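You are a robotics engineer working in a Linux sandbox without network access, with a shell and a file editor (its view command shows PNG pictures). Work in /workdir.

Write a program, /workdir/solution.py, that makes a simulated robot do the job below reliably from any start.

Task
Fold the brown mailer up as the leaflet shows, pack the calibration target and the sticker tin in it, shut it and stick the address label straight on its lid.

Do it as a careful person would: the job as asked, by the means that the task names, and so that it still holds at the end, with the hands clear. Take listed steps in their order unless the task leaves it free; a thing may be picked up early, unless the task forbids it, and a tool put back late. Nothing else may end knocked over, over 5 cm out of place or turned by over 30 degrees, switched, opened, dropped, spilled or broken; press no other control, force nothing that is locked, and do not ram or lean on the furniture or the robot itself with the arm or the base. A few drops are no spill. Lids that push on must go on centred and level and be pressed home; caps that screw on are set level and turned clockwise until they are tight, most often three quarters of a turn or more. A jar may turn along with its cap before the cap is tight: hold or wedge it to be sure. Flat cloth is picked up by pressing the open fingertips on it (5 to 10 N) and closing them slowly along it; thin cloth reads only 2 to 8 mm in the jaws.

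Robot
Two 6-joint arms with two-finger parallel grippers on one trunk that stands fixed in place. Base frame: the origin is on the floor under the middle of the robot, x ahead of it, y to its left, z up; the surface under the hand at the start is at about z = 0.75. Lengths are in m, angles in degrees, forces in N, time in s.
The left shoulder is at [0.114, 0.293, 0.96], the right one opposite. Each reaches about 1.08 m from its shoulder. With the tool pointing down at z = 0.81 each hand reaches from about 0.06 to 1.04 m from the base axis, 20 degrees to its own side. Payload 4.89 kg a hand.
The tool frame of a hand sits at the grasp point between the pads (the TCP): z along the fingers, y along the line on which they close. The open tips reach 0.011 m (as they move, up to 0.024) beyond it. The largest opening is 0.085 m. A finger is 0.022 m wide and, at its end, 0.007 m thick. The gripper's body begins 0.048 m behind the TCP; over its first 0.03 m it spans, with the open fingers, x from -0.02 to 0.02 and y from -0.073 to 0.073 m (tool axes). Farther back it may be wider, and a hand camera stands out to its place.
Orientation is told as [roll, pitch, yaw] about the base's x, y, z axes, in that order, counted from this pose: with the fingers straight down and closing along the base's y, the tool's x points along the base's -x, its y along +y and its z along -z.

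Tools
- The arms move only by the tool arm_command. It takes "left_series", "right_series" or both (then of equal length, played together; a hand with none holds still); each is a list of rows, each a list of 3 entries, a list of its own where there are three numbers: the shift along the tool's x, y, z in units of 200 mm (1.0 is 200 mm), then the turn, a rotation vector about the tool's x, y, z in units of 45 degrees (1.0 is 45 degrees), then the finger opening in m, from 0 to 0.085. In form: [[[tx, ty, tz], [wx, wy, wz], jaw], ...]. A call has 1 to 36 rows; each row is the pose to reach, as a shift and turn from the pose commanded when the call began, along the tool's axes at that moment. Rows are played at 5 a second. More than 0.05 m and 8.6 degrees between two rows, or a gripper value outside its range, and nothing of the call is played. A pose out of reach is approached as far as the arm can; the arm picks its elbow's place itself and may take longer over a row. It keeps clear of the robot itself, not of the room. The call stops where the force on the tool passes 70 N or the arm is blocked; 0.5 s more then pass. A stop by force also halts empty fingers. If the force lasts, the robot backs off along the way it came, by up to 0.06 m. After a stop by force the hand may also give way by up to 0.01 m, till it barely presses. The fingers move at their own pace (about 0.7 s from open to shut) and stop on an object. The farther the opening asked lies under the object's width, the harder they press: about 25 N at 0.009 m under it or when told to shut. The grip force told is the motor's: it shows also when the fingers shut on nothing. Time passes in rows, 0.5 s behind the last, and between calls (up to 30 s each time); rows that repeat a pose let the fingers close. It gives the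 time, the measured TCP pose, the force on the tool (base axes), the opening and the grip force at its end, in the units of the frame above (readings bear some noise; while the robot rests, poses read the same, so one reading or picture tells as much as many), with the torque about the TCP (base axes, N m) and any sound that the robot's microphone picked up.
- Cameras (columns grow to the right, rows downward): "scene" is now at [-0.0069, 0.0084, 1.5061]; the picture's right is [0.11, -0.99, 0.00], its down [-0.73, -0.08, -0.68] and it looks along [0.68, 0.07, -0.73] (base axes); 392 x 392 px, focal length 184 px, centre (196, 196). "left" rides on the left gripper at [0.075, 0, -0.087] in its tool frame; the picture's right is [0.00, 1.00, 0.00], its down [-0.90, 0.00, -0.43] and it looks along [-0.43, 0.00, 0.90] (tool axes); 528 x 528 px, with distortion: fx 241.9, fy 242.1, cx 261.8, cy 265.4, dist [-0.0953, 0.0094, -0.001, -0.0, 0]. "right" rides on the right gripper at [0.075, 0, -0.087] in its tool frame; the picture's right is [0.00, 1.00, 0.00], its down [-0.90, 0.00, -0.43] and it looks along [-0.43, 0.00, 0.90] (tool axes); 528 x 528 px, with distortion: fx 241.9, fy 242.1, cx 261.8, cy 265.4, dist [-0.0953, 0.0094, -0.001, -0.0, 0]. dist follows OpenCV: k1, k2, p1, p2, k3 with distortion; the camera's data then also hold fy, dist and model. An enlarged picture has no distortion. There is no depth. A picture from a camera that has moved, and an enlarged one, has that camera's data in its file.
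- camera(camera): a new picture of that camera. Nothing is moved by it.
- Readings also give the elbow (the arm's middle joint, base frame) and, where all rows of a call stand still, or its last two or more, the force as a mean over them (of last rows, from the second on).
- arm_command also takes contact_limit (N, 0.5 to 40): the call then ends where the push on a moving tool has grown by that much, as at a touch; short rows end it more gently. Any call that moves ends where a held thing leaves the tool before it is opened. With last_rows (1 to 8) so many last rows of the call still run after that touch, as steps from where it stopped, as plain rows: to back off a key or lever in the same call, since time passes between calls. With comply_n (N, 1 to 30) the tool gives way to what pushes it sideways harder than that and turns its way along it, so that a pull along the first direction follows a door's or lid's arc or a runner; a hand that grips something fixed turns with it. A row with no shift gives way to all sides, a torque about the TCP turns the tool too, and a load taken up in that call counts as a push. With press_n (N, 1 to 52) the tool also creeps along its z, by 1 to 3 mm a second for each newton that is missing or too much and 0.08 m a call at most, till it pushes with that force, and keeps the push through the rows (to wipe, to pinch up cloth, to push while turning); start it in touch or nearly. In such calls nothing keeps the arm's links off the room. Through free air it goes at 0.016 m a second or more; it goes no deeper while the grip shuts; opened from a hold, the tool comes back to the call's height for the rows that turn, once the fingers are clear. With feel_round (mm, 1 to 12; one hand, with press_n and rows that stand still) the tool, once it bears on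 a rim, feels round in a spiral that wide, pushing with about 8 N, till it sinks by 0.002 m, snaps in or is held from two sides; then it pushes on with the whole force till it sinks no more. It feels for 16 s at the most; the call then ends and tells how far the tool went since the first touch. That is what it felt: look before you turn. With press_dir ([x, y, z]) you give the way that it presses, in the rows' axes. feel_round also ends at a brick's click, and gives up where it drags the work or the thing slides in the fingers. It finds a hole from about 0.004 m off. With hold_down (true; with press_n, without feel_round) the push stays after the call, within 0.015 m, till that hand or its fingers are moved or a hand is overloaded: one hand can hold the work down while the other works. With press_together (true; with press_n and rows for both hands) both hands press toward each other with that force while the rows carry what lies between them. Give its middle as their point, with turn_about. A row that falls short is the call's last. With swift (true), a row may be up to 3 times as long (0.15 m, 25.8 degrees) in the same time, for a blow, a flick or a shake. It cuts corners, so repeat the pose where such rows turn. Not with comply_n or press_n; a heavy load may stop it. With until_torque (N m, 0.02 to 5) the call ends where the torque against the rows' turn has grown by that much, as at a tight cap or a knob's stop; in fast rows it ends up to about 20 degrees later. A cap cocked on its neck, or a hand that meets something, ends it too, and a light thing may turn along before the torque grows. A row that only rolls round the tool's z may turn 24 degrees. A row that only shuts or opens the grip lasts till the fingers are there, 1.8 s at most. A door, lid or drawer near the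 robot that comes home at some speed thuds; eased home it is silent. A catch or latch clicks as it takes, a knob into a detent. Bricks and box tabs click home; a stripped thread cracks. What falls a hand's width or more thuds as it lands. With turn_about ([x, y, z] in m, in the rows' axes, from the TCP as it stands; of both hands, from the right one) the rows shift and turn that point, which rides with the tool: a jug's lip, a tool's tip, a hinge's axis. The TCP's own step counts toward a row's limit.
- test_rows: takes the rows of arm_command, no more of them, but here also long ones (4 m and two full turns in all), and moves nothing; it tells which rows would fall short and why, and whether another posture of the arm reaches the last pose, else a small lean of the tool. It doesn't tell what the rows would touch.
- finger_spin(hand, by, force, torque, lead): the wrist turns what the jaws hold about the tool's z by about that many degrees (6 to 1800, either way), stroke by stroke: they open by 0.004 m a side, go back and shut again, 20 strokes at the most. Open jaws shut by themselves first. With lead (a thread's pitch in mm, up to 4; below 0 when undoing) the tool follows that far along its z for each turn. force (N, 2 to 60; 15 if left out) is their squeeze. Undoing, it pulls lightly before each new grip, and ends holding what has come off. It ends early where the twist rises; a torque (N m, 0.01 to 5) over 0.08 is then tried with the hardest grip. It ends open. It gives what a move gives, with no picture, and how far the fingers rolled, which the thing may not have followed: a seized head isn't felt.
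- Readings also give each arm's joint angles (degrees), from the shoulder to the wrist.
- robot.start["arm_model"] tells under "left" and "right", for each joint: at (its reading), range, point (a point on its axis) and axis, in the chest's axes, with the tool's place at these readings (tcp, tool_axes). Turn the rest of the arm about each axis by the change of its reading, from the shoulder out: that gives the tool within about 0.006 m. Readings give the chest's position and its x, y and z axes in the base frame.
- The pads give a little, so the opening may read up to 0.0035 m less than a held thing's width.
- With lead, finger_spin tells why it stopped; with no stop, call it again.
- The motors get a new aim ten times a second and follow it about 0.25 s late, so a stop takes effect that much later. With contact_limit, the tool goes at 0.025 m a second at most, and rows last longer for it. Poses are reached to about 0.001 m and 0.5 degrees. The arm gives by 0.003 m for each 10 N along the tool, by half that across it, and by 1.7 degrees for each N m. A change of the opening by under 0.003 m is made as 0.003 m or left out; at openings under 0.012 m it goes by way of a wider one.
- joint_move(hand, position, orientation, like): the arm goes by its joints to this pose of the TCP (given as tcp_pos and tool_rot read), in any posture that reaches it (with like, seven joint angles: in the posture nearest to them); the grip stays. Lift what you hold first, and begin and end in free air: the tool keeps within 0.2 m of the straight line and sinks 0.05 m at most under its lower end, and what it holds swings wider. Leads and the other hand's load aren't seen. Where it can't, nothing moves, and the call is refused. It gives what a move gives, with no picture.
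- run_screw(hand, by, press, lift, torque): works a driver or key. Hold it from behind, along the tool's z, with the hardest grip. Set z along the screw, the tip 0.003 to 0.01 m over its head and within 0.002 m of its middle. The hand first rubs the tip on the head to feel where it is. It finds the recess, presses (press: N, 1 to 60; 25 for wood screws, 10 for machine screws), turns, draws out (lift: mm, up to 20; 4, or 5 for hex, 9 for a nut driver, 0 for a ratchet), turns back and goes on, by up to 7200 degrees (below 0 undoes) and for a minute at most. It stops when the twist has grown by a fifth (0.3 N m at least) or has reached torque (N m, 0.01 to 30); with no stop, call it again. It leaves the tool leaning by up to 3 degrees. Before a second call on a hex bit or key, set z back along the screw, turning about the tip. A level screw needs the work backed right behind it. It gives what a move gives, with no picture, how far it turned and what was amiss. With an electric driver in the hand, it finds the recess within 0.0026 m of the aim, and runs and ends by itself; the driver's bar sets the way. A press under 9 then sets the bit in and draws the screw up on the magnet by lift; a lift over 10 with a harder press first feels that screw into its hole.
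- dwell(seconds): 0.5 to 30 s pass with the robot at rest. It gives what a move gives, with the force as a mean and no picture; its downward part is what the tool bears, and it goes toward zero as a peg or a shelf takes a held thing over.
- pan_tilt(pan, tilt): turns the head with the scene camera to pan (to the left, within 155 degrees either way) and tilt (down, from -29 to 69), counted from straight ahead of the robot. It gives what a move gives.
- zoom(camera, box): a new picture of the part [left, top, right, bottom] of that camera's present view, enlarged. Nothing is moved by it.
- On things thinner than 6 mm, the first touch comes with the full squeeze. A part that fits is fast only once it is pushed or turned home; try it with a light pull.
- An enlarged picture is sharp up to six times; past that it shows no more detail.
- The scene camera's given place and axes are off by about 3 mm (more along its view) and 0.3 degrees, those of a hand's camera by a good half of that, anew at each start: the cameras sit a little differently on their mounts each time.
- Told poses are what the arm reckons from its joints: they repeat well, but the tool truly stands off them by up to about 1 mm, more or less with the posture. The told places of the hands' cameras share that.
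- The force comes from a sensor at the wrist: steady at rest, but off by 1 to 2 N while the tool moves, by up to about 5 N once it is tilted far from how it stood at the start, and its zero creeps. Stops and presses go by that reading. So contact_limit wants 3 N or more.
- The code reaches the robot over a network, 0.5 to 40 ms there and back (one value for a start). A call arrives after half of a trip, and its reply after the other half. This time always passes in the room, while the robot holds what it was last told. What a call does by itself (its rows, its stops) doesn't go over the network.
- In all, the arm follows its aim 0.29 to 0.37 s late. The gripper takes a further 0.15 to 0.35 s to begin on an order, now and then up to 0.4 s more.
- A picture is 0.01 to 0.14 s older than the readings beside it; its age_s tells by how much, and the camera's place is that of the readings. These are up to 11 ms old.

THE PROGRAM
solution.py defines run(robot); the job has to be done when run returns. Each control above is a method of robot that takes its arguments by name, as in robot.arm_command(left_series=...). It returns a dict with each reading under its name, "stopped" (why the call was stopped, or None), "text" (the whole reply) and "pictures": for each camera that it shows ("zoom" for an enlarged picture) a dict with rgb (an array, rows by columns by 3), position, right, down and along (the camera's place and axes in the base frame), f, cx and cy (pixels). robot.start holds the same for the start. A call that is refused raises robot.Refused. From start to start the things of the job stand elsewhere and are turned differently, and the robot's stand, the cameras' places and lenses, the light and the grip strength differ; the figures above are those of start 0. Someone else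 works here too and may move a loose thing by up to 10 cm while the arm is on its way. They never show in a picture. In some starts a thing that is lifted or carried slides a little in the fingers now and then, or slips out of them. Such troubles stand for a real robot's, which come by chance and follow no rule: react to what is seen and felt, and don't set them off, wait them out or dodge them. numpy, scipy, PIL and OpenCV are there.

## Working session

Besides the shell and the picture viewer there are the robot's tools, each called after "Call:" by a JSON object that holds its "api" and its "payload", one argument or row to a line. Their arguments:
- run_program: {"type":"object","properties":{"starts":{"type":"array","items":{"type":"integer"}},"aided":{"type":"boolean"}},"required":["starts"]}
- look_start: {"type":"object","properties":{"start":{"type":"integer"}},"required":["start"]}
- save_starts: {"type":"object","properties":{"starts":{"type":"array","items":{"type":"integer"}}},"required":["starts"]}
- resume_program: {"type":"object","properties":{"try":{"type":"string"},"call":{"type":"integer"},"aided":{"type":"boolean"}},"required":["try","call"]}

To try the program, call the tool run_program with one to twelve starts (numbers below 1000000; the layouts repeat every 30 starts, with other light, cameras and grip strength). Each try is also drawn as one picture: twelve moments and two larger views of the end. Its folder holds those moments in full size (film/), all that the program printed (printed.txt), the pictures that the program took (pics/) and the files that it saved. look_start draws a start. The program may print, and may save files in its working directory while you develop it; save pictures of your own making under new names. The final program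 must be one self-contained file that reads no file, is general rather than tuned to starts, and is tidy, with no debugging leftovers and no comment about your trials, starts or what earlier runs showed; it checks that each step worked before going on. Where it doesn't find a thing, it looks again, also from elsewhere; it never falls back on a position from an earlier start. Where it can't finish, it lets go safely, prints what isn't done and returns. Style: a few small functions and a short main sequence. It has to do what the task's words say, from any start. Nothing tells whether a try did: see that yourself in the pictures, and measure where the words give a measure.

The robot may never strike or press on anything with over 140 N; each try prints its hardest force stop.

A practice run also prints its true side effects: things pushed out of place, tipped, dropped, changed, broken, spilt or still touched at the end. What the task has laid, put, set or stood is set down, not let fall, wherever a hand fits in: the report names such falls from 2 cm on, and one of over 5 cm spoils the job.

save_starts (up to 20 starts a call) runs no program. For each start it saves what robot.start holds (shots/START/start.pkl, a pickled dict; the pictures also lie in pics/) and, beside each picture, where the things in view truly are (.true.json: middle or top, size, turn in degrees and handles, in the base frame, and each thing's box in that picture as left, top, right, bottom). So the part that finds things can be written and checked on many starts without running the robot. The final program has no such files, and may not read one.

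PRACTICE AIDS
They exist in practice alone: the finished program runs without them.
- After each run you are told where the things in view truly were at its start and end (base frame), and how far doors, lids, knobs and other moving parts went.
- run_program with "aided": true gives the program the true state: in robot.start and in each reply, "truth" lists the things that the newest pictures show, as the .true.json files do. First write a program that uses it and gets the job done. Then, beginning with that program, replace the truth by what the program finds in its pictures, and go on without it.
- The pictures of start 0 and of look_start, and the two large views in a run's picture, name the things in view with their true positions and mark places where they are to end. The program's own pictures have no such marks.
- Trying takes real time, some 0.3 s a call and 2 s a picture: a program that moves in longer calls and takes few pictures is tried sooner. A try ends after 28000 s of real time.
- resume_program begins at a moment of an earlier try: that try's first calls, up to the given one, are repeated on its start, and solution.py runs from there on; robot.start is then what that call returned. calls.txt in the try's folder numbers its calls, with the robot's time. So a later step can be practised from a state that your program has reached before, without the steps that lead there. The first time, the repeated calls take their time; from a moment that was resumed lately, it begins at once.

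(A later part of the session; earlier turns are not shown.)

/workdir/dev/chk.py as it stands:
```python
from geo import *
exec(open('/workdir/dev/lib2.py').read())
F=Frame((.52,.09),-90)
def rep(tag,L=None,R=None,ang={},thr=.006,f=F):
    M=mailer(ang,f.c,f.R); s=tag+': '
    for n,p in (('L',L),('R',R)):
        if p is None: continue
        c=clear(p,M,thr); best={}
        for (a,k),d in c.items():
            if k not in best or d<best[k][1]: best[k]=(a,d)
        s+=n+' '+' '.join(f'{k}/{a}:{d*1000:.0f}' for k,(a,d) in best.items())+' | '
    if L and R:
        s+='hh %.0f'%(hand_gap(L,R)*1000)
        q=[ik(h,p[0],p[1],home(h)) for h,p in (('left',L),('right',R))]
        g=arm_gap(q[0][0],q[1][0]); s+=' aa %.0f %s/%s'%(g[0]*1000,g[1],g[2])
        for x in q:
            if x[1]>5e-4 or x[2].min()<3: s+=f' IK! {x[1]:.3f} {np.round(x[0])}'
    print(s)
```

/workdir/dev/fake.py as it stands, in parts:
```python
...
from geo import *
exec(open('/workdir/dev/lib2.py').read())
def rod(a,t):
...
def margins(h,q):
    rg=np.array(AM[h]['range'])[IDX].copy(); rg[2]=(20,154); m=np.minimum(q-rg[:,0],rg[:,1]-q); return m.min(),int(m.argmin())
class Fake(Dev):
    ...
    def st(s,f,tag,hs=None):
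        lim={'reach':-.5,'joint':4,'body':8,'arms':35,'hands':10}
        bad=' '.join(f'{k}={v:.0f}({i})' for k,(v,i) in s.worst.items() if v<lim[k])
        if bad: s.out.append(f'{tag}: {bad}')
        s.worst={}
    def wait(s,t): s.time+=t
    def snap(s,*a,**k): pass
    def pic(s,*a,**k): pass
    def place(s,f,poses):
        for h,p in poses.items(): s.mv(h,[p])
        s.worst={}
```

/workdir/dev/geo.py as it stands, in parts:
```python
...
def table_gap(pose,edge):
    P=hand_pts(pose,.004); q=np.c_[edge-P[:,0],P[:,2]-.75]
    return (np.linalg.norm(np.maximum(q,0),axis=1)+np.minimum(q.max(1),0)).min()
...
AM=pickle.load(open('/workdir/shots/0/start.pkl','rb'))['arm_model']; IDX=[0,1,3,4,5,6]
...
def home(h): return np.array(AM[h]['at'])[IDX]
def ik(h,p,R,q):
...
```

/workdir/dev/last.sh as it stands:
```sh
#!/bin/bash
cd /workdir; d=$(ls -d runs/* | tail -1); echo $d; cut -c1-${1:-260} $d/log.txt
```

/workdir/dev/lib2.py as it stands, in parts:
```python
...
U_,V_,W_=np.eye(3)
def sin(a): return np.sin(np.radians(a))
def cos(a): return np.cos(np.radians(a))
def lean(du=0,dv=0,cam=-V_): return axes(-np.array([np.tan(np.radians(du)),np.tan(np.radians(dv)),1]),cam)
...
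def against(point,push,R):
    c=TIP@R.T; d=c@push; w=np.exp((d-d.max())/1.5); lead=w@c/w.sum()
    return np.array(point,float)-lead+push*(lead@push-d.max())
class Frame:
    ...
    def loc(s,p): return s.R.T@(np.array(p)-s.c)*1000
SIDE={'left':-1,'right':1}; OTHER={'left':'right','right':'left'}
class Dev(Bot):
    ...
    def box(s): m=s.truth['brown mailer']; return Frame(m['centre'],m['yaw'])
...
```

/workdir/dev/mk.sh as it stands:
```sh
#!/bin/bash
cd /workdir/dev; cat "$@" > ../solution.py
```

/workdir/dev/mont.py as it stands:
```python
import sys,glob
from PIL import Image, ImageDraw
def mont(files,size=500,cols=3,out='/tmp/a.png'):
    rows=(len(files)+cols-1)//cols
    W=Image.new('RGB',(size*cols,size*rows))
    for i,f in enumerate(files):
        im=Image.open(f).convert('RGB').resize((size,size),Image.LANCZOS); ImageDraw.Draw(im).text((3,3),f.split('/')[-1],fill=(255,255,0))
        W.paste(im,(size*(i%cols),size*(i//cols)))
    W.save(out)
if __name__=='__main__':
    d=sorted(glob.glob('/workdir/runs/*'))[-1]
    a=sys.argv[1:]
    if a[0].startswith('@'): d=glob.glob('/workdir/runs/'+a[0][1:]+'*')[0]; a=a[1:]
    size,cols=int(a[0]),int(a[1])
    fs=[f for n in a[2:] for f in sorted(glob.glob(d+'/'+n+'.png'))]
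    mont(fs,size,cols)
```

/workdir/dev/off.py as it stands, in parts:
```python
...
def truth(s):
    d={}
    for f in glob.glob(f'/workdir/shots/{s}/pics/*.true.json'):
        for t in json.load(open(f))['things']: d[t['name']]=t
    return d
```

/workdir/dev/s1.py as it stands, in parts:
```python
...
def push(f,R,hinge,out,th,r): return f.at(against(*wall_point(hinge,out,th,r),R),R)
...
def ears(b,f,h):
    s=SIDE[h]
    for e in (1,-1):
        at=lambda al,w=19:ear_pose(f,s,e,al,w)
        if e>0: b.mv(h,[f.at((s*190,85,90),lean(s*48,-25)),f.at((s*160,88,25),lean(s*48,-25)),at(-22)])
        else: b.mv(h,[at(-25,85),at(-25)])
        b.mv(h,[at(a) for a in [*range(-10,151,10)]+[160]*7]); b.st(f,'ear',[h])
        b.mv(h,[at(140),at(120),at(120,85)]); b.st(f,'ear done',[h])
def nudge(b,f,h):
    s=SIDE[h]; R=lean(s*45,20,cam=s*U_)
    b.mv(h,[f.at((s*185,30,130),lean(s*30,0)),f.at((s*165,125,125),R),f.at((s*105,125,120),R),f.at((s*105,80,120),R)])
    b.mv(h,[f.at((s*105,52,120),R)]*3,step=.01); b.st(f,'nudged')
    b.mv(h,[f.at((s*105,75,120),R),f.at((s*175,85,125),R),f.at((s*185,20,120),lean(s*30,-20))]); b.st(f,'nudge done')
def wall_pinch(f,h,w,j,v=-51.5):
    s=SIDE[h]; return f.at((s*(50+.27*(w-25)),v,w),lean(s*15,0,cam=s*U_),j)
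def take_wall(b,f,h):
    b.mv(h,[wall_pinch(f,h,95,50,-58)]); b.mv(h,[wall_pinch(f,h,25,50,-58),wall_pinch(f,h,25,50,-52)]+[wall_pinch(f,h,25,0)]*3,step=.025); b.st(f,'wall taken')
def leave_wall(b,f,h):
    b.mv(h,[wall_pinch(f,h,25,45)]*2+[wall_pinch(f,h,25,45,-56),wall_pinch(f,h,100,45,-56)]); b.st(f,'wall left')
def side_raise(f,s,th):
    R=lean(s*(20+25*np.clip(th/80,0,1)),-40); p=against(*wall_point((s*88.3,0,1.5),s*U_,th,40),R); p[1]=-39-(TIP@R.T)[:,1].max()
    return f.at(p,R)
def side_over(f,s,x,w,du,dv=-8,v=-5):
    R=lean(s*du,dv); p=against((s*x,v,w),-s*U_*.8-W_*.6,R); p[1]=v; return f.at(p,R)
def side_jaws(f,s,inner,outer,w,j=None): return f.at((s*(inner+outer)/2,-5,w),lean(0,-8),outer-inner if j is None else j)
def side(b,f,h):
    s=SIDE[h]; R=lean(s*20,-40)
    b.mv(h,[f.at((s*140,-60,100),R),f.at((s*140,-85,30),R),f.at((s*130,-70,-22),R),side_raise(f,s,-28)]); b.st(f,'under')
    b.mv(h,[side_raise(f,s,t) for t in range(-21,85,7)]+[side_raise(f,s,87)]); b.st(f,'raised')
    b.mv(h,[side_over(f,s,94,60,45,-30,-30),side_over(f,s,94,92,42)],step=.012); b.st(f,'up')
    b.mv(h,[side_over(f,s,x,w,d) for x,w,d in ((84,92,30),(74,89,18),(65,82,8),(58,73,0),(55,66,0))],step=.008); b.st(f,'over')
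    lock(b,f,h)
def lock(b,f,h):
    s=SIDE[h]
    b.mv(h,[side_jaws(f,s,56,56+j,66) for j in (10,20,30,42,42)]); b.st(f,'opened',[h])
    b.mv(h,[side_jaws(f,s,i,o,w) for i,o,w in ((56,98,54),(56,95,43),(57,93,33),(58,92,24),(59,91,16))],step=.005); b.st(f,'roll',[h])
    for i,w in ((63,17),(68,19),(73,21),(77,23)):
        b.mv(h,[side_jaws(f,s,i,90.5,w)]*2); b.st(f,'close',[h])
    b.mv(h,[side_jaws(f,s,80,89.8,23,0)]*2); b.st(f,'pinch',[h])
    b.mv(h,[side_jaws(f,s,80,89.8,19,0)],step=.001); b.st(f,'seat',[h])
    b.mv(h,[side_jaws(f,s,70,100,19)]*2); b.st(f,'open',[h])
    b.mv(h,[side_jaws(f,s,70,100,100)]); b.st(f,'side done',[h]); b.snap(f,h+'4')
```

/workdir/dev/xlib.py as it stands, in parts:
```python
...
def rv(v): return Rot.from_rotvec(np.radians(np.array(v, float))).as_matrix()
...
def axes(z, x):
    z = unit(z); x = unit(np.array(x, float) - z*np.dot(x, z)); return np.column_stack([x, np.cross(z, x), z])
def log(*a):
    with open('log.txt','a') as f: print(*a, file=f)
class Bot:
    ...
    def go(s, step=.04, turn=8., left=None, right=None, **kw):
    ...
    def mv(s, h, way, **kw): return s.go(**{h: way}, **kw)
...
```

Call:
{"api": "resume_program", "payload": {
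  "try": "runs/026_start4",
  "call": 62,
  "aided": true
}}

```text
start 4: the program ran to its end; ended at 181 s after 14 calls; force stops 0; side effects: pk mailer front is still touched; picture: runs/027_start4/film.png
truly, at the start (base frame, m): brown mailer middle [0.635, 0.08, 0.751], turned -104.0 degrees; calibration target middle [0.701, 0.436, 0.766], turned -68.0 degrees; brown mailer inside top [0.639, 0.079, 0.753], turned -104.0 degrees; sticker tin middle [0.783, 0.462, 0.766], turned -80.0 degrees; address label middle [0.649, -0.209, 0.825], turned -128.0 degrees; brown mailer right inner wall middle [0.591, -0.096, 0.751], turned to -0.0 degrees (shut 90.0, open 0.0); brown mailer right wall top middle [0.599, -0.066, 0.751], turned to -0.0 degrees (shut 90.0, open 0.0); brown mailer right outer wall middle [0.606, -0.034, 0.751], turned to -0.0 degrees (shut 90.0, open 0.0); label feeder middle [0.697, -0.247, 0.787], turned -128.0 degrees; brown mailer right front ear middle [0.532, -0.005, 0.751], turned to -0.0 degrees (shut 90.0, open 0.0); brown mailer right back ear middle [0.686, -0.044, 0.751], turned to 0.0 degrees (shut 90.0, open 0.0); kitting board middle [0.738, 0.448, 0.754], turned -73.0 degrees; brown mailer left inner wall middle [0.679, 0.256, 0.751], turned to -0.0 degrees (shut 90.0, open 0.0); brown mailer right lid wing middle [0.766, -0.054, 0.751], turned to 0.0 degrees (shut 90.0, open 0.0); brown mailer front wall middle [0.557, 0.099, 0.751], turned to 0.0 degrees (shut 90.0, open 0.0); brown mailer left wall top middle [0.671, 0.225, 0.751], turned to -0.0 degrees (shut 90.0, open 0.0)
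truly, at the end (base frame, m): brown mailer middle [0.521, 0.089, 0.752], turned -90.0 degrees; calibration target middle [0.701, 0.436, 0.766], turned -68.0 degrees; brown mailer inside top [0.525, 0.089, 0.753], turned -90.0 degrees; sticker tin middle [0.783, 0.462, 0.766], turned -80.0 degrees; address label middle [0.649, -0.209, 0.825], turned -128.0 degrees; brown mailer left front ear middle [0.493, 0.175, 0.779], turned to 87.8 degrees (shut 90.0, open 0.0); brown mailer front wall middle [0.47, 0.089, 0.78], turned to 89.9 degrees (shut 90.0, open 0.0); brown mailer right wall top middle [0.521, 0.004, 0.811], turned to 80.4 degrees (shut 90.0, open 0.0); brown mailer right lid wing middle [0.575, -0.009, 0.86], turned to 1.3 degrees (shut 90.0, open 0.0); brown mailer left back ear middle [0.552, 0.177, 0.78], turned to 82.2 degrees (shut 90.0, open 0.0); brown mailer right inner wall middle [0.521, 0.008, 0.783], turned to 98.8 degrees (shut 90.0, open 0.0); brown mailer right outer wall middle [0.521, 0.001, 0.781], turned to 89.6 degrees (shut 90.0, open 0.0); brown mailer left outer wall middle [0.522, 0.207, 0.752], turned to 0.8 degrees (shut 90.0, open 0.0); brown mailer right front ear middle [0.492, 0.004, 0.78], turned to 89.4 degrees (shut 90.0, open 0.0); brown mailer right back ear middle [0.551, 0.004, 0.78], turned to 89.4 degrees (shut 90.0, open 0.0); brown mailer lid middle [0.575, 0.089, 0.86], turned to 0.7 degrees (shut 90.0, open 0.0)
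truly, parts that move: brown mailer right inner wall turns from 90 (shut) to 0 (open) degrees: -0 at the start, -0 to 100.8 on the way, 98.8 at the end; brown mailer right wall top turns from 90 (shut) to 0 (open) degrees: -0 at the start, -0.8 to 97.2 on the way, 80.4 at the end; brown mailer right outer wall turns from 90 (shut) to 0 (open) degrees: -0 at the start, -0 to 90.4 on the way, 89.6 at the end; brown mailer right front ear turns from 90 (shut) to 0 (open) degrees: -0 at the start, -10.7 to 161.7 on the way, 89.4 at the end; brown mailer right back ear turns from 90 (shut) to 0 (open) degrees: 0 at the start, -31.5 to 154.2 on the way, 89.4 at the end; brown mailer left inner wall turns from 90 (shut) to 0 (open) degrees: -0 at the start, -0 to -0 on the way, -0 at the end; brown mailer right lid wing turns from 90 (shut) to 0 (open) degrees: 0 at the start, 0 to 2.6 on the way, 1.3 at the end; brown mailer front wall turns from 90 (shut) to 0 (open) degrees: 0 at the start, -0.2 to 140 on the way, 89.9 at the end
```

```bash
cd /workdir; dev/last.sh 240
```

```text
runs/027_start4
#2 163s opened R[76, -5, 65] F[-1, -1, 1] j42 ri:9 rt:85 lfe:88 f:90 ro:83 rfe:89 rbe:88 lbe:82 [([-1, 1, 2], 0.0, 0)]
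#3 167s roll R[74, -6, 15] F[0, 0, 2] j33 ri:57 ro:89 rfe:89 rt:97 rbe:90 lfe:88 f:90 lbe:82 b:86 [([-1, 0, 1], 0.0, 0)]
#4 168s close R[76, -5, 15] F[-2, 0, 0] j28 ri:61 ro:89 rt:97 rfe:89 rbe:89 lfe:88 f:90 lbe:82 b:86 [([-1, 0, 2], 0.0, 0)]
#5 169s close R[78, -5, 17] F[-3, -1, 0] j24 ri:66 ro:89 rt:96 rfe:89 rbe:89 lfe:88 f:90 lbe:82 b:86 [([1, 1, 3], 0.0, 1)]
#6 171s close R[81, -6, 19] F[-1, 0, -3] j18 ri:92 ro:89 rt:78 rfe:89 rbe:89 lfe:88 f:90 lbe:82 b:86 [([1, 0, 4], 0.0, 1)]
  [6] stopped in row 2 (right hand): the held thing left the tool; the commanded pose is now the measured one
#8 174s close R[84, -5, 23] F[1, 0, 0] j14 rt:79 ri:100 ro:90 rfe:90 rbe:89 lfe:88 f:90 lbe:82 b:85 [([-1, 0, 2], 0.0, 0)]
  [8] heard: click
#9 176s pinch R[84, -5, 23] F[0, 0, 0] j10 ri:100 rt:80 ro:90 rfe:90 rbe:89 lfe:88 f:90 lbe:82 b:88 [([-1, 0, 2], 0.0, 0)]
#10 177s seat R[84, -5, 22] F[2, -2, 9] j10 ri:100 rt:80 ro:90 rfe:90 rbe:90 lfe:88 f:90 lbe:82 b:88 [([-1, 0, 1], 0.0, 0)]
#11 179s open R[84, -5, 19] F[0, 0, 0] j30 ri:99 ro:90 rt:80 rfe:89 rbe:89 lfe:88 f:90 lbe:82 b:88 [([-1, 0, 2], 0.0, 0)]
#12 181s side done R[85, -5, 100] F[0, 0, 0] j30 lfe:88 f:90 rt:80 lbe:82 ri:99 ro:90 rfe:89 rbe:89 [([-1, 0, 2], 0.0, 0)]
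```

```bash
cd /workdir
cat > dev/s2.py <<'EOF'
ITEMS={'calibration target':(52,16,-30),'sticker tin':(46,17,37)}
def item_frame(c,yaw): return Frame(c,(yaw+90)%180-180)
GRIP=lean(0,-12)
def put_pose(f,u,w,width,j):
    p,R,_=f.at((u,4,w),rv([0,-8*np.sign(u),0])@GRIP,width); return p,R,j/1000
def pack(b,f,name):
    width,height,u=ITEMS[name]; b.pic('scene'); t=b.truth[name]; g=item_frame(t['centre'],t['yaw'])
    at=lambda w,j:g.at((0,0,w),GRIP,width)[:2]+(j/1000,)
    b.mv('left',[at(130,width+18),at(50,width+18)]); b.mv('left',[at(14,width+18)]+[at(14,width-6)]*3,step=.02); b.st(g,'gripped',['left'])
    b.mv('left',[at(120,width-6),f.at((-150,-25,130),GRIP,width-6),put_pose(f,u,110,width,width-6),put_pose(f,u,22,width,width-6)]); b.st(f,'above',['left'])
    b.mv('left',[put_pose(f,u,8,width,width-6)],step=.003,contact_limit=3); b.st(f,'down',['left'])
    p,R=b.cmd['left']; j=(width+6)/1000
    b.mv('left',[(p,R,j)]*3+[(p+W_*.02,R,j),put_pose(f,u,115,width,width+6),f.at((-150,-25,130),GRIP,width+6)]); b.pic('scene')
    t=b.truth[name]; log(name,np.round(f.loc(t['centre'])),t['yaw']-f.yaw,t['tilt']); b.st(f,'packed',['left'])
def top_pinch(f,h,d,j):
    s=SIDE[h]; return f.at((s*(45+d*sin(25)),51.5,145+d*cos(25)),lean(s*25,0,cam=s*U_),j)
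def wing_pose(f,s,al,w=118,rho=36):
    k=np.clip((al-40)/70,0,1); R=lean(s*(48-36*k),-25)
    d=s*U_*cos(al)-V_*sin(al); n=-s*U_*sin(al)-V_*cos(al)
    p=against(np.array([76.8*s,51.5,w])+d*(rho+4*(1-k))-1.5*n,n,R); p[2]=w
    return f.at(p,R)
def wing(b,f,h):
    s=SIDE[h]; o=OTHER[h]; R=lean(s*48,-25)
    b.go(**{o:[top_pinch(f,o,90,50)],h:[f.at((s*175,0,150),R),f.at((s*170,85,125),R)]})
    b.mv(o,[top_pinch(f,o,0,50)]+[top_pinch(f,o,0,0)]*3,step=.025); b.st(f,'lid held')
    b.mv(h,[wing_pose(f,s,a) for a in [*range(-25,160,10),163,170]]); b.wait(3); b.st(f,'wing bent')
    b.mv(h,[wing_pose(f,s,a) for a in (150,130,110,90,70)]+[f.at((s*150,-10,170),lean(s*30,-15))]); b.st(f,'wing free')
    b.mv(o,[top_pinch(f,o,0,45)]*2+[top_pinch(f,o,90,45)]); b.st(f,'wing done')
def tuck_axes(be,ta):
    ridge=np.array([0,51.5-99.8*sin(be),59.5+99.8*cos(be)]); a=be+ta
    return ridge,-V_*sin(a)+W_*cos(a),-V_*cos(a)-W_*sin(a)
def tuck_grip(f,be,ta,j=0,back=0):
    ridge,d,_=tuck_axes(be,ta); z=-(d*cos(30)-U_*sin(30))
    return f.at(ridge-15*U_+d*22-z*back,axes(z,-U_),j)
def far_pinch(f,d,j,v=-51.5): return f.at((42+d*sin(35),v,40+d*cos(35)),lean(35,0,cam=U_),j)
def lid_push(f,be,r=45,u=25): return push(f,lean(25,20),(u,51.5,59.5),V_,90+be,r)
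def tuck_push(f,be,ta,r=28):
    ridge,d,n=tuck_axes(be,ta); R=lean(-25,-45); return f.at(against(ridge-25*U_+d*r-1.5*n,n,R),R)
def crease_tuck(b,f):
    b.go(left=[tuck_grip(f,0,0,50,70)],right=[f.at((170,-55,150),lean(35,0,cam=U_),45),far_pinch(f,50,45,-55)])
    b.go(left=[tuck_grip(f,0,0,50)]+[tuck_grip(f,0,0)]*3,right=[far_pinch(f,25,45,-55),far_pinch(f,0,45,-53)]+[far_pinch(f,0,0)]*3,step=.025); b.st(f,'tuck held')
    b.mv('left',[tuck_grip(f,0,t) for t in range(7,106,7)]); b.wait(2); b.st(f,'tuck bent')
    b.mv('left',[tuck_grip(f,be,105-2*be) for be in (4,8,12,16,20)]); b.st(f,'lid 20')
    b.mv('right',[far_pinch(f,0,30)]*2+[far_pinch(f,60,30),f.at((170,40,170),lean(30,10)),f.at((60,110,150),lean(25,20)),lid_push(f,0)]); b.st(f,'right away')
    b.mv('left',[tuck_grip(f,be,60) for be in range(24,53,4)]); b.st(f,'lid 52')
    b.mv('right',[lid_push(f,be) for be in (15,30,42,48,50)]); b.st(f,'lid backed')
    b.mv('left',[tuck_grip(f,50,60,25)]*2+[tuck_grip(f,50,60,25,45)]); b.st(f,'tuck free')
def shut(b,f):
    ridge,d,n=tuck_axes(50,60)
    b.mv('left',[f.at(ridge-60*U_+d*70-n*35,lean(-25,-55)),tuck_push(f,50,35)]); b.st(f,'over tuck')
    b.mv('left',[tuck_push(f,50,t) for t in (50,60,70,80,90,100,107,113,116)]); b.st(f,'tuck in'); b.snap(f,'t1')
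    bs=(53,56,59,62,65,68)
    b.go(left=[tuck_push(f,be,116-(be-50)*.4,28-(be-50)*.3) for be in bs],right=[lid_push(f,be) for be in bs]); b.st(f,'entered'); b.snap(f,'t2')
    p,R=b.cmd['left']; b.mv('left',[(p+f.R@[0,-.03,.01],R),f.at((-140,-90,150),lean(-25,-20))]); b.st(f,'left off')
    b.mv('right',[lid_push(f,be,45+(be-68)*1.7) for be in (71,74,77,80,83,86,88,90,91.5)]); b.wait(6); b.st(f,'pressed')
    b.mv('right',[lid_push(f,80,85),f.at((140,0,160),lean(25,10))],step=.02); b.st(f,'shut'); b.wait(8); b.snap(f,'t3'); b.st(f,'later')
EOF
cd dev; cat > /tmp/c1.py <<'EOF'
import sys; sys.path.insert(0,'/workdir/dev')
from chk import *
exec(open('/workdir/dev/s1.py').read()); exec(open('/workdir/dev/s2.py').read())
f=Frame((.582,.09),-90)
ang=dict(front=90,back=90,earFL=90,earBL=90,earFR=90,earBR=90,outL=90,outR=90,topL=80,topR=80,inL=100,inR=100)
for n,(wd,h,u) in ITEMS.items(): rep(n,put_pose(f,u,12.4,wd,wd+6),None,ang,f=f,thr=.01)
for a in (-25,0,40,80,120,170): rep('wing%d'%a,top_pinch(f,'left',0,3),wing_pose(f,1,a),{**ang,'wingR':max(a,0),'wingL':92},f=f)
ang.update(wingL=92,wingR=92)
for be,ta in ((0,0),(0,50),(0,80),(0,105),(20,65)): rep(f'tuck{be},{ta}',tuck_grip(f,be,ta,3),far_pinch(f,0,3),{**ang,'lid':be,'tuck':ta},f=f)
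rep('open',tuck_grip(f,20,65,3),far_pinch(f,0,30),{**ang,'lid':20,'tuck':65},f=f)
rep('open0',tuck_grip(f,0,0,3),far_pinch(f,0,45,-53),{**ang},f=f)
rep('52',tuck_grip(f,52,60,3),lid_push(f,50),{**ang,'lid':52,'tuck':60},f=f)
rep('52o',tuck_grip(f,50,60,25),lid_push(f,50),{**ang,'lid':50,'tuck':60},f=f)
for be,ta,r in ((50,60,28),(50,90,28),(50,116,28),(68,109,22.6)): rep(f'p{be},{ta}',tuck_push(f,be,ta,r),lid_push(f,be),{**ang,'lid':be,'tuck':ta},f=f)
EOF
python /tmp/c1.py 2>&1 | cut -c1-250
cat > /tmp/f1.py <<'EOF'
import sys; sys.path.insert(0,'/workdir/dev')
from fake import *
exec(open('/workdir/dev/s1.py').read()); exec(open('/workdir/dev/s2.py').read())
for x,y in ((.51,.09),(.582,.09),(.67,.09),(.51,.0),(.67,0)):
    f=Frame((x,y),-90); b=Fake(); b.place(f,{'left':f.at((-150,-25,130),GRIP),'right':f.at((170,0,150),lean(25,0))})
    wing(b,f,'left'); wing(b,f,'right'); crease_tuck(b,f); shut(b,f); print(x,y,b.out,round(b.time))
EOF
python /tmp/f1.py
```

```text
calibration target: L inL/coupler+:2 outL/coupler+:5 topL/coupler+:2 base/pad-:3 | 
sticker tin: L base/pad+:4 earFR/tongue-:9 earBR/tongue-:9 inR/heel-:-1 topR/heel-:-1 outR/coupler-:2 | 
wing-25: L lid/pad-:0 tuck/pad+:0 | R wingR/knuckle-:5 | hh 135 aa 211 w3/w3
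wing0: L lid/pad-:0 tuck/pad+:0 | R wingR/pad+:-5 | hh 149 aa 226 w3/w3
wing40: L lid/pad-:0 tuck/pad+:0 | R wingR/pad+:1 | hh 147 aa 227 w3/w3
wing80: L lid/pad-:0 tuck/pad+:0 | R wingR/tongue+:1 | hh 125 aa 175 w3/w3
wing120: L lid/pad-:0 tuck/pad+:0 | R wingR/tongue+:0 | hh 83 aa 128 w3/w3
wing170: L lid/pad-:0 tuck/pad+:0 | R wingR/pad+:1 | hh 56 aa 98 w3/w3
tuck0,0: L tuck/pad+:0 | R front/pad-:0 earFR/link-:5 outR/link-:6 topR/link-:-0 inR/link-:-0 wingR/coupler-:-1 | hh 105 aa 177 w3/w3
tuck0,50: L tuck/pad-:-0 | R front/pad-:0 earFR/link-:5 outR/link-:6 topR/link-:-0 inR/link-:-0 wingR/coupler-:-1 | hh 86 aa 131 w3/w3
tuck0,80: L tuck/pad-:-0 | R front/pad-:0 earFR/link-:5 outR/link-:6 topR/link-:-0 inR/link-:-0 wingR/coupler-:-1 | hh 81 aa 112 w3/w3
tuck0,105: L tuck/pad-:-0 | R front/pad-:0 earFR/link-:5 outR/link-:6 topR/link-:-0 inR/link-:-0 wingR/coupler-:-1 | hh 77 aa 108 w3/w3 IK! 0.000 [  8.  65. 116. 285.  68. -92.]
tuck20,65: L tuck/pad+:-0 | R front/pad-:0 earFR/link-:5 outR/link-:6 topR/link-:-0 inR/link-:-0 wingR/coupler-:-7 | hh 70 aa 117 w3/w3 IK! 0.000 [  9.  53. 132. 270.  69. -89.]
open: L tuck/pad+:-0 | R topR/link-:-0 inR/link-:-0 wingR/coupler-:-7 earFR/link-:6 outR/link-:6 | hh 70 aa 116 w3/w3 IK! 0.000 [  9.  53. 132. 270.  69. -89.]
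open0: L tuck/pad+:0 | R topR/link-:-0 inR/link-:-0 outR/link-:6 wingR/coupler-:-4 | hh 106 aa 178 w3/w3
52: L tuck/pad-:-0 | R lid/pad-:2 | hh 69 aa 186 elbow/w3 IK! 0.000 [ 10.  76. 117. 303.  69. -94.]
52o: L  | R lid/pad-:0 | hh 63 aa 189 elbow/w2 IK! 0.000 [ 10.  74. 119. 302.  69. -94.]
p50,60: L tuck/pad+:0 | R lid/pad-:0 | hh 72 aa 149 w3/w3
p50,90: L tuck/pad+:0 | R lid/pad-:0 | hh 68 aa 152 w3/w3
p50,116: L tuck/pad+:0 | R lid/pad-:0 | hh 59 aa 146 w3/w3
p68,109: L front/pad+:4 tuck/pad+:0 | R lid/pad-:0 | hh 59 aa 147 w3/w3
0.51 0.09 ['tuck bent: joint=-22(l3)', 'lid 20: joint=-20(l3)', 'lid 52: joint=-41(l3)', 'tuck free: joint=-49(l3) body=-1(l)', 'over tuck: joint=-47(l3) body=-49(l)', 'left off: joint=-3(l2)'] 88
0.582 0.09 ['tuck bent: joint=-12(l3)', 'lid 20: joint=-10(l3)', 'lid 52: joint=-30(l3)', 'tuck free: joint=-38(l3)', 'over tuck: joint=-36(l3)'] 88
0.67 0.09 ['tuck bent: joint=-1(l3)', 'lid 20: joint=2(l3)', 'lid 52: joint=-18(l3)', 'tuck free: joint=-24(l3)', 'over tuck: joint=-23(l3)'] 88
0.51 0.0 ['tuck bent: joint=-12(l3)', 'lid 20: joint=-9(l3)', 'lid 52: joint=-27(l3)', 'tuck free: joint=-33(l3) body=-1(l)', 'over tuck: joint=-31(l3) body=-48(l)'] 88
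0.67 0 ['lid 52: joint=-10(l3)', 'tuck free: joint=-15(l3)', 'over tuck: joint=-14(l3)'] 88
```

```bash
cd /workdir/dev; cat > /tmp/f2.py <<'EOF'
import sys; sys.path.insert(0,'/workdir/dev')
from fake import *
exec(open('/workdir/dev/s1.py').read()); exec(open('/workdir/dev/s2.py').read())
print(np.array(AM['left']['range'])[IDX].tolist())
def tg(f,s,be,ta,tilt):
    ridge,d,_=tuck_axes(be,ta); z=-(d*cos(tilt)+s*U_*sin(tilt))
    return f.at(ridge+d*22,axes(z,s*U_),0)
for h in SIDE:
  for tilt in (30,50):
    o=[]
    for x,y in ((.60,.0),(.60,.12),(.66,0),(.66,.12)):
        f=Frame((x,y),-90); q=home(h); r=[]
        for be,ta in ((0,0),(0,30),(0,60),(0,100),(25,70),(50,45)):
            p,R,_=tg(f,SIDE[h],be,ta,tilt); q,e,m=ik(h,p,R,q)
            if ta in(100,45): v,k=margins(h,q); r.append(f'{v:.0f}/{k}')
        o.append(' '.join(r))
    print(h,tilt,o)
EOF
python /tmp/f2.py
```

```text
[[-170.0, 170.0], [-95.0, 112.0], [2.0, 164.0], [-66.0, 273.0], [-170.0, 170.0], [-175.0, 175.0]]
left 30 ['4/3 -3/3', '-7/3 -16/3', '10/3 4/3', '1/3 -7/3']
left 50 ['6/3 -2/3', '-3/3 -12/3', '13/3 5/3', '6/3 -3/3']
right 30 ['4/3 -3/3', '16/3 11/3', '10/3 4/3', '21/3 16/3']
right 50 ['6/3 -2/3', '16/3 10/3', '13/3 5/3', '23/3 16/3']
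```

```bash
cd /workdir; python - <<'EOF'
s=open('dev/s2.py').read()
s=s.replace("(52,16,-30)","(52,16,-31)").replace("(46,17,37)","(46,17,38)").replace("-8*np.sign(u)","-14*np.sign(u)").replace("put_pose(f,u,22,width,width-6)","put_pose(f,u,25,width,width-6)")
a=s.index('def tuck_grip')
s=s[:a]+'''def tuck_grip(f,s,be,ta,j=0,back=0):
    ridge,d,_=tuck_axes(be,ta); z=-(d*cos(30)+s*U_*sin(30))
    return f.at(ridge+s*15*U_+d*22-z*back,axes(z,s*U_),j)
def lid_push(f,s,be,r=45): return push(f,lean(s*25,20),(s*25,51.5,59.5),V_,90+be,r)
def tuck_push(f,s,be,ta,r=28):
    ridge,d,n=tuck_axes(be,ta); R=lean(s*25,-45); return f.at(against(ridge+s*25*U_+d*r-1.5*n,n,R),R)
def crease_tuck(b,f,h):
    s=SIDE[h]; o=OTHER[h]; at=lambda *a:tuck_grip(f,s,*a)
    b.go(**{h:[at(0,0,50,70)],o:[f.at((-s*170,40,170),lean(-s*30,10)),f.at((-s*140,115,150),lean(-s*25,20))]})
    b.mv(h,[at(0,0,50)]+[at(0,0)]*3,step=.025); b.st(f,'tuck held')
    b.mv(h,[at(0,t) for t in range(7,101,7)]); b.wait(2); b.st(f,'tuck bent')
    b.mv(h,[at(be,98-1.3*be) for be in range(4,25,4)]); b.st(f,'lid 24')
    b.mv(h,[at(be,92-be) for be in range(28,53,4)]); b.st(f,'lid 52')
    b.mv(o,[lid_push(f,-s,be) for be in (0,15,30,42,48,50)]); b.st(f,'lid backed')
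    b.mv(h,[at(50,44,25)]*2+[at(50,44,25,45)]); b.st(f,'tuck free')
def shut(b,f,h):
    s=SIDE[h]; o=OTHER[h]; ridge,d,n=tuck_axes(50,44); tk=lambda *a:tuck_push(f,s,*a); ld=lambda *a:lid_push(f,-s,*a)
    b.mv(h,[f.at(ridge+s*45*U_+d*70-n*30,lean(s*35,-60)),tk(50,20)]); b.st(f,'over tuck')
    b.mv(h,[tk(50,t) for t in (35,50,60,70,80,90,100,107,113,116)]); b.st(f,'tuck in'); b.snap(f,'t1')
    bs=(53,56,59,62,65,68)
    b.go(**{h:[tk(be,116-(be-50)*.4,28-(be-50)*.3) for be in bs],o:[ld(be) for be in bs]}); b.st(f,'entered'); b.snap(f,'t2')
    p,R=b.cmd[h]; b.mv(h,[(p+f.R@[0,-.03,.01],R),f.at((s*140,-90,150),lean(s*25,-20))]); b.st(f,'off')
    b.mv(o,[ld(be,45+(be-68)*1.7) for be in (71,74,77,80,83,86,88,90,91.5)]); b.wait(6); b.st(f,'pressed')
    b.mv(o,[ld(80,85),f.at((-s*140,0,160),lean(-s*25,10))],step=.02); b.st(f,'shut'); b.wait(8); b.snap(f,'t3'); b.st(f,'later')
'''
open('dev/s2.py','w').write(s)
EOF
cat > dev/m2.py <<'EOF'
def run(robot):
    b=Dev(robot); b.pic('scene'); f=Frame((.5215,.0885),-90); b.jaw={'left':0,'right':.03}
    R=lean(0,-8)
    b.mv('right',[f.at((84,0,100),R),f.at((84,0,68),R)]); b.mv('right',[f.at((84,0,55),R)],step=.003,contact_limit=8); b.wait(2); b.st(f,'top pressed')
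    b.mv('right',[f.at((84,0,100),R)]); b.st(f,'top free')
    take_wall(b,f,'right'); leave_wall(b,f,'left'); side(b,f,'left')
    g=Frame((.64,.0885),-90); b.mv('left',[f.at((-200,0,160),GRIP,60)]); b.mv('right',[wall_pinch(g,'right',25,0)],step=.015); b.st(g,'slid'); leave_wall(b,g,'right')
    b.mv('right',[g.at((200,-30,170),lean(20,0))]); b.pic('scene'); b.st(g,'free'); f=b.box()
    for n in ITEMS: pack(b,f,n)
    b.snap(f,'packed')
EOF
dev/mk.sh xlib.py lib2.py s1.py s2.py m2.py; cd dev;  cat > /tmp/c1.py <<'EOF'
import sys; sys.path.insert(0,'/workdir/dev')
from chk import *
exec(open('/workdir/dev/s1.py').read()); exec(open('/workdir/dev/s2.py').read())
f=Frame((.64,.09),-90)
ang=dict(front=90,back=90,earFL=90,earBL=90,earFR=90,earBR=90,outL=90,outR=90,topL=80,topR=80,inL=100,inR=100)
for n,(wd,h,u) in ITEMS.items(): rep(n,put_pose(f,u,15,wd,wd+6),None,ang,f=f,thr=.01)
EOF
python /tmp/c1.py 2>&1 | cut -c1-250; tail -2 ../runs/027_start4/calls.txt
```

```text
calibration target: L topL/coupler+:10 inL/coupler+:10 base/pad-:2 | 
sticker tin: L base/pad+:3 inR/tongue-:6 earFR/tongue-:9 earBR/tongue-:10 topR/heel-:7 | 
75 180.7 s camera
76 180.8 s zoom
```

Call:
{"api": "resume_program", "payload": {
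  "try": "runs/027_start4",
  "call": 76,
  "aided": true
}}

```text
start 4: the program crashed; ended at 198 s after 9 calls; force stops 0; side effects: pk mailer front is still touched; picture: runs/028_start4/film.png
truly, at the start (base frame, m): brown mailer middle [0.635, 0.08, 0.751], turned -104.0 degrees; calibration target middle [0.701, 0.436, 0.766], turned -68.0 degrees; brown mailer inside top [0.639, 0.079, 0.753], turned -104.0 degrees; sticker tin middle [0.783, 0.462, 0.766], turned -80.0 degrees; address label middle [0.649, -0.209, 0.825], turned -128.0 degrees; brown mailer right inner wall middle [0.591, -0.096, 0.751], turned to -0.0 degrees (shut 90.0, open 0.0); brown mailer right wall top middle [0.599, -0.066, 0.751], turned to -0.0 degrees (shut 90.0, open 0.0); brown mailer right outer wall middle [0.606, -0.034, 0.751], turned to -0.0 degrees (shut 90.0, open 0.0); label feeder middle [0.697, -0.247, 0.787], turned -128.0 degrees; brown mailer right front ear middle [0.532, -0.005, 0.751], turned to -0.0 degrees (shut 90.0, open 0.0); brown mailer right back ear middle [0.686, -0.044, 0.751], turned to 0.0 degrees (shut 90.0, open 0.0); kitting board middle [0.738, 0.448, 0.754], turned -73.0 degrees; brown mailer left inner wall middle [0.679, 0.256, 0.751], turned to -0.0 degrees (shut 90.0, open 0.0); brown mailer right lid wing middle [0.766, -0.054, 0.751], turned to 0.0 degrees (shut 90.0, open 0.0); brown mailer front wall middle [0.557, 0.099, 0.751], turned to 0.0 degrees (shut 90.0, open 0.0); brown mailer left wall top middle [0.671, 0.225, 0.751], turned to -0.0 degrees (shut 90.0, open 0.0)
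truly, at the end (base frame, m): brown mailer middle [0.522, 0.089, 0.752], turned -90.0 degrees; calibration target middle [0.701, 0.436, 0.766], turned -68.0 degrees; brown mailer inside top [0.526, 0.089, 0.753], turned -90.0 degrees; sticker tin middle [0.783, 0.462, 0.766], turned -80.0 degrees; brown mailer right front ear middle [0.493, 0.004, 0.779], turned to 89.4 degrees (shut 90.0, open 0.0); brown mailer right inner wall middle [0.522, 0.008, 0.782], turned to 93.4 degrees (shut 90.0, open 0.0); brown mailer right wall top middle [0.522, 0.004, 0.81], turned to 85.8 degrees (shut 90.0, open 0.0); brown mailer front wall middle [0.471, 0.09, 0.78], turned to 90.2 degrees (shut 90.0, open 0.0); brown mailer right outer wall middle [0.522, 0.001, 0.781], turned to 89.5 degrees (shut 90.0, open 0.0); brown mailer left front ear middle [0.493, 0.175, 0.779], turned to 87.8 degrees (shut 90.0, open 0.0); brown mailer back wall middle [0.574, 0.089, 0.781], turned to 88.5 degrees (shut 90.0, open 0.0); brown mailer right lid wing middle [0.575, -0.009, 0.86], turned to 1.3 degrees (shut 90.0, open 0.0); brown mailer left wall top middle [0.523, 0.239, 0.752], turned to -0.0 degrees (shut 90.0, open 0.0); brown mailer left outer wall middle [0.523, 0.207, 0.752], turned to 0.7 degrees (shut 90.0, open 0.0); brown mailer lid middle [0.576, 0.089, 0.859], turned to 0.7 degrees (shut 90.0, open 0.0); brown mailer left inner wall middle [0.523, 0.271, 0.753], turned to -0.0 degrees (shut 90.0, open 0.0)
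truly, parts that move: brown mailer right inner wall turns from 90 (shut) to 0 (open) degrees: -0 at the start, -0 to 100.8 on the way, 93.4 at the end; brown mailer right wall top turns from 90 (shut) to 0 (open) degrees: -0 at the start, -0 to 97.2 on the way, 85.8 at the end; brown mailer right outer wall turns from 90 (shut) to 0 (open) degrees: -0 at the start, -0 to 90.4 on the way, 89.5 at the end; brown mailer right front ear turns from 90 (shut) to 0 (open) degrees: -0 at the start, -0 to 90 on the way, 89.4 at the end; brown mailer right back ear turns from 90 (shut) to 0 (open) degrees: 0 at the start, 0 to 0 on the way, 0 at the end; brown mailer left inner wall turns from 90 (shut) to 0 (open) degrees: -0 at the start, -0 to -0 on the way, -0 at the end; brown mailer right lid wing turns from 90 (shut) to 0 (open) degrees: 0 at the start, 0 to 1.4 on the way, 1.3 at the end; brown mailer front wall turns from 90 (shut) to 0 (open) degrees: 0 at the start, 0 to 90.4 on the way, 90.2 at the end
stop
```

```bash
cd /workdir; dev/last.sh 240 | grep -v -e close -e OFF -e under -e opened| sed -E 's/[lr][fb]e:(8[789]|90) //g'; python dev/mont.py 600 2 left4 packed
```

```text
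runs/028_start4
#4 186s top pressed L[-49, -52, 25] F[1, 1, 0] j3 R[83, 0, 63] F[0, -1, 0] j0 rt:86 ri:93 ro:90 f:90 lbe:82 b:88 [([-1, 0, 1], 0.0, 0)]
#5 187s top free L[-50, -52, 25] F[1, 1, 0] j3 R[85, 0, 100] F[0, 0, 0] j0 f:90 rt:86 lbe:82 ri:93 ro:90 [([-1, 0, 2], 0.0, 0)]
#7 193s wall taken L[-50, -51, 25] F[1, 2, 0] j3 R[50, -52, 25] F[0, -1, 1] j3 f:90 ri:93 rt:86 ro:90 lbe:82 b:88 [([-2, 1, 2], 0.0, 0)]
#8 194s wall left L[-71, -57, 99] F[2, 0, -1] j45 R[50, -52, 25] F[0, 0, 0] j3 ri:93 rt:86 f:90 ro:90 b:88 lbe:82 [([-2, 1, 2], 0.0, 0)]
  [7] left hand out of reach, approached as far as the arm can: row 14 (row 14: the arm would meet the robot's body; short by 0.025 m and 0.0 degrees)
time_s: 197.9
left_tcp_pos: [0.4419, 0.2349, 0.8556]
left_tool_rot: [-24.4, -35.4, 14.7]
left_wrist_force: [3.0, 2.4, 1.4]
left_ft_torque: [-0.15, 0.48, -0.28]
left_width: 0.0
left_grip_force: 21.3
left_joint angles: [-3.3, 18.1, 0.0, 159.6, 216.6, 72.5, 9.7]
left_elbow: [0.1919, 0.421, 1.364]
left hand out of reach, approached as far as the arm can: row 14 (row 14: the arm would meet the robot's body; short by 0.025 m and 0.0 degrees)
right_tcp_pos: [0.4698, 0.0325, 0.7977]
right_tool_rot: [0.2, -14.8, 89.8]
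right_wrist_force: [-0.3, 0.0, -0.2]
right_ft_torque: [0.03, 0.0, -0.03]
right_width: 0.0027
right_grip_force: 22.3
right_joint angles: [29.9, 29.8, 0.0, 112.4, 149.6, 77.2, -59.1]
right_elbow: [0.2399, -0.3092, 1.3289]
left joints allow a turn about the tool's z of: [180.0, -160.0]
chest position: [-0.0001, -0.0001, 0.9599]
chest axes: [[1.0, 0.0, 0.0001], [0.0, 1.0, 0.0], [-0.0001, 0.0, 1.0]]
head pan, tilt: [5.8, 45.0]Traceback (most recent call last):
    fh = fp.fileno()
         ^^^^^^^^^
AttributeError: '_idat' object has no attribute 'fileno'

During handling of the above exception, another exception occurred:

Traceback (most recent call last):
  File "/workdir/dev/mont.py", line 16, in <module>
    mont(fs,size,cols)
    ~~~~^^^^^^^^^^^^^^
  File "/workdir/dev/mont.py", line 9, in mont
    W.save(out)
    ~~~~~~^^^^^
ValueError: cannot write empty image
```

View /tmp/a.png

```bash
cd /workdir; python - <<'EOF'
s=open('dev/s1.py').read()
a=s.index('def side_raise'); e=s.index('def side_over')
s=s[:a]+'''def side_raise(f,s,th,r=104,out=0):
    R=lean(s*42,-8); p=np.array([s*(88.3+r*cos(th)+12*sin(th)),-45+40*np.clip((th-20)/60,0,1)-out,1.5+r*sin(th)-12*cos(th)])
    return f.at(p,R)
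'''+s[e:]
a=s.index('def side(b'); e=s.index("    b.mv(h,[side_over(f,s,x,w,d)")
s=s[:a]+'''def side(b,f,h):
    s=SIDE[h]; R=lean(s*42,-8)
    b.mv(h,[f.at((s*205,-45,110),R),f.at((s*230,-50,20),R)]); b.mv(h,[f.at((s*230,-47,-20),R),f.at((s*203,-45,-20),R)],step=.02); b.st(f,'under')
    b.mv(h,[side_raise(f,s,t,113-9*np.clip(t/50,0,1)) for t in range(0,31,5)]); b.st(f,'raised')
    b.mv(h,[side_raise(f,s,t,113-18*np.clip(t/75,0,1)) for t in range(36,91,6)]); b.st(f,'up')
'''+s[e:]
s=s.replace("    b.mv(h,[side_jaws(f,s,70,100,100)]); b.st(f,'side done',[h]); b.snap(f,h+'4')","""    R=lean(0,-8); b.mv(h,[side_jaws(f,s,70,100,75),f.at((s*84,0,75),R),f.at((s*84,0,67),R)]); b.mv(h,[f.at((s*84,0,55),R)],step=.003,contact_limit=10); b.st(f,'top',[h])
    b.mv(h,[f.at((s*84,0,100),R)]); b.st(f,'side done',[h])""")
open('dev/s1.py','w').write(s)
EOF
cd dev; cat > /tmp/f1.py <<'EOF'
import sys; sys.path.insert(0,'/workdir/dev')
from fake import *
exec(open('/workdir/dev/s1.py').read()); exec(open('/workdir/dev/s2.py').read())
for x,y in ((.45,.0),(.45,.06),(.45,.13),(.52,.09),(.61,0),(.61,.13)):
    f=Frame((x,y),-90); b=Fake(); b.place(f,{'left':wall_pinch(f,'left',25,0),'right':f.at((170,0,150),lean(25,0))})
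    ears(b,f,'right'); nudge(b,f,'right'); side(b,f,'right'); take_wall(b,f,'right'); leave_wall(b,f,'left'); side(b,f,'left'); print(x,y,b.out,round(b.time))
EOF
python /tmp/f1.py;  cat > /tmp/c1.py <<'EOF'
import sys; sys.path.insert(0,'/workdir/dev')
from chk import *
exec(open('/workdir/dev/s1.py').read())
f=F; ang=dict(front=90,back=90,earFL=90,earBL=90,earFR=90,earBR=90)
R=lean(42,-8)
for p in (f.at((230,-47,-20),R),f.at((203,-45,-20),R),side_raise(f,1,0,113)): rep('under',None,p,ang); print(round(table_gap(p,f.c[0]-.03)*1000,1))
for t in (0,15,30,48,66,84,90): rep('t%d'%t,None,side_raise(f,1,t,113-9*min(1,t/50) if t<=30 else 113-18*min(1,t/75)),{**ang,'outR':t})
EOF
python /tmp/c1.py
```

```text
0.45 0.0 ['under: joint=-0(r2)', 'raised: joint=1(r2)', 'up: joint=4(r2)', 'under: joint=0(l2)', 'raised: joint=1(l2)', 'up: joint=4(l2)'] 88
0.45 0.06 ['under: joint=1(r2)', 'raised: joint=3(r2)', 'under: joint=1(l2)', 'raised: joint=1(l2)', 'up: joint=4(l2)'] 88
0.45 0.13 ['under: joint=4(l2)', 'raised: joint=4(l2)'] 88
0.52 0.09 [] 88
0.61 0 [] 88
0.61 0.13 [] 88
under: R  | 
2.6
under: R inR/tongue+:-3 | 
2.0
under: R inR/pad+:-5 | 
4.1
t0: R inR/pad+:-5 | 
t15: R inR/pad+:-3 | 
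t30: R inR/tongue+:-4 | 
t48: R inR/tongue+:-2 | 
t66: R inR/tongue+:0 | 
t84: R inR/tongue+:3 | 
t90: R inR/pad+:5 | 
```

```bash
cd /workdir; cat > dev/m2.py <<'EOF'
def run(robot):
    b=Dev(robot); b.pic('scene'); f=Frame((.5215,.0885),-90); b.jaw={'left':0,'right':.03}
    R=lean(0,-8)
    b.mv('right',[f.at((84,0,100),R),f.at((84,0,68),R)]); b.mv('right',[f.at((84,0,55),R)],step=.003,contact_limit=10)
    b.mv('right',[f.at((84,0,100),R)])
    take_wall(b,f,'right'); leave_wall(b,f,'left'); side(b,f,'left')
    g=Frame((.64,.0885),-90); b.mv('left',[f.at((-200,0,160),GRIP,60)]); b.mv('right',[wall_pinch(g,'right',25,0)],step=.015); b.st(g,'slid'); leave_wall(b,g,'right')
    b.mv('right',[g.at((200,-30,170),lean(20,0))]); b.pic('scene'); b.st(g,'free'); f=b.box()
    for n in ITEMS: pack(b,f,n)
    b.snap(f,'packed'); f=b.box()
    wing(b,f,'right'); wing(b,f,'left'); b.snap(f,'t0')
    crease_tuck(b,f,'right'); shut(b,f,'right')
EOF
dev/mk.sh xlib.py lib2.py s1.py s2.py m2.py; cat > dev/lg.sh <<'EOF'
#!/bin/bash
/workdir/dev/last.sh 260 | grep -v -e ' close ' -e OFF -e opened -e '^left' -e '^right' -e '^chest' -e '^head' -e '^time_s' -e '^stops so' | sed -E 's/[lr][fb]e:(8[789]|9[01]) ?//g; s/[lr]o:(89|90) ?//g; s/ j0//g; s/, /,/g'
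EOF
chmod +x dev/lg.sh
```

```text
(no output)
```

Call:
{"api": "resume_program", "payload": {
  "try": "runs/027_start4",
  "call": 76,
  "aided": true
}}

```text
start 4: the program crashed; ended at 312 s after 63 calls; force stops 0; side effects: pk mailer flap is still touched; picture: runs/029_start4/film.png
truly, at the start (base frame, m): brown mailer middle [0.635, 0.08, 0.751], turned -104.0 degrees; calibration target middle [0.701, 0.436, 0.766], turned -68.0 degrees; brown mailer inside top [0.639, 0.079, 0.753], turned -104.0 degrees; sticker tin middle [0.783, 0.462, 0.766], turned -80.0 degrees; address label middle [0.649, -0.209, 0.825], turned -128.0 degrees; brown mailer right inner wall middle [0.591, -0.096, 0.751], turned to -0.0 degrees (shut 90.0, open 0.0); brown mailer right wall top middle [0.599, -0.066, 0.751], turned to -0.0 degrees (shut 90.0, open 0.0); brown mailer right outer wall middle [0.606, -0.034, 0.751], turned to -0.0 degrees (shut 90.0, open 0.0); label feeder middle [0.697, -0.247, 0.787], turned -128.0 degrees; brown mailer right front ear middle [0.532, -0.005, 0.751], turned to -0.0 degrees (shut 90.0, open 0.0); brown mailer right back ear middle [0.686, -0.044, 0.751], turned to 0.0 degrees (shut 90.0, open 0.0); kitting board middle [0.738, 0.448, 0.754], turned -73.0 degrees; brown mailer left inner wall middle [0.679, 0.256, 0.751], turned to -0.0 degrees (shut 90.0, open 0.0); brown mailer right lid wing middle [0.766, -0.054, 0.751], turned to 0.0 degrees (shut 90.0, open 0.0); brown mailer front wall middle [0.557, 0.099, 0.751], turned to 0.0 degrees (shut 90.0, open 0.0); brown mailer left wall top middle [0.671, 0.225, 0.751], turned to -0.0 degrees (shut 90.0, open 0.0)
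truly, at the end (base frame, m): brown mailer middle [0.683, 0.087, 0.757], turned -90.0 degrees; calibration target middle [0.682, 0.118, 0.766], turned 0.0 degrees; brown mailer inside top [0.686, 0.087, 0.759], turned -90.0 degrees; sticker tin middle [0.682, 0.05, 0.767], turned 1.0 degrees; address label middle [0.649, -0.209, 0.825], turned -128.0 degrees; brown mailer tuck flap middle [0.668, 0.087, 0.914], turned to 69.4 degrees (shut 90.0, open 0.0); brown mailer lid middle [0.71, 0.087, 0.867], turned to 12.0 degrees (shut 90.0, open 0.0); brown mailer right lid wing middle [0.69, 0.013, 0.86], turned to 97.7 degrees (shut 90.0, open 0.0); brown mailer right wall top middle [0.676, 0.002, 0.815], turned to 88.1 degrees (shut 90.0, open 0.0); brown mailer left lid wing middle [0.69, 0.163, 0.86], turned to 93.7 degrees (shut 90.0, open 0.0); brown mailer front wall middle [0.628, 0.087, 0.78], turned to 90.2 degrees (shut 90.0, open 0.0); brown mailer right inner wall middle [0.679, 0.006, 0.787], turned to 91.2 degrees (shut 90.0, open 0.0); brown mailer right front ear middle [0.651, 0.002, 0.781], turned to 89.4 degrees (shut 90.0, open 0.0); brown mailer right outer wall middle [0.679, -0.001, 0.786], turned to 89.5 degrees (shut 90.0, open 0.0); brown mailer back wall middle [0.73, 0.087, 0.791], turned to 91.3 degrees (shut 90.0, open 0.0); brown mailer left wall top middle [0.677, 0.172, 0.815], turned to 88.4 degrees (shut 90.0, open 0.0)
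truly, parts that move: brown mailer right inner wall turns from 90 (shut) to 0 (open) degrees: -0 at the start, -0 to 98.8 on the way, 91.2 at the end; brown mailer right wall top turns from 90 (shut) to 0 (open) degrees: -0 at the start, -0 to 88.1 on the way, 88.1 at the end; brown mailer right outer wall turns from 90 (shut) to 0 (open) degrees: -0 at the start, -0 to 89.6 on the way, 89.5 at the end; brown mailer right front ear turns from 90 (shut) to 0 (open) degrees: -0 at the start, -0 to 89.4 on the way, 89.4 at the end; brown mailer right back ear turns from 90 (shut) to 0 (open) degrees: 0 at the start, 0 to 0 on the way, 0 at the end; brown mailer left inner wall turns from 90 (shut) to 0 (open) degrees: -0 at the start, -0 to 108.4 on the way, 90.9 at the end; brown mailer right lid wing turns from 90 (shut) to 0 (open) degrees: 0 at the start, 0 to 170.5 on the way, 97.7 at the end; brown mailer front wall turns from 90 (shut) to 0 (open) degrees: 0 at the start, 0 to 90.2 on the way, 90.2 at the end
stop
```

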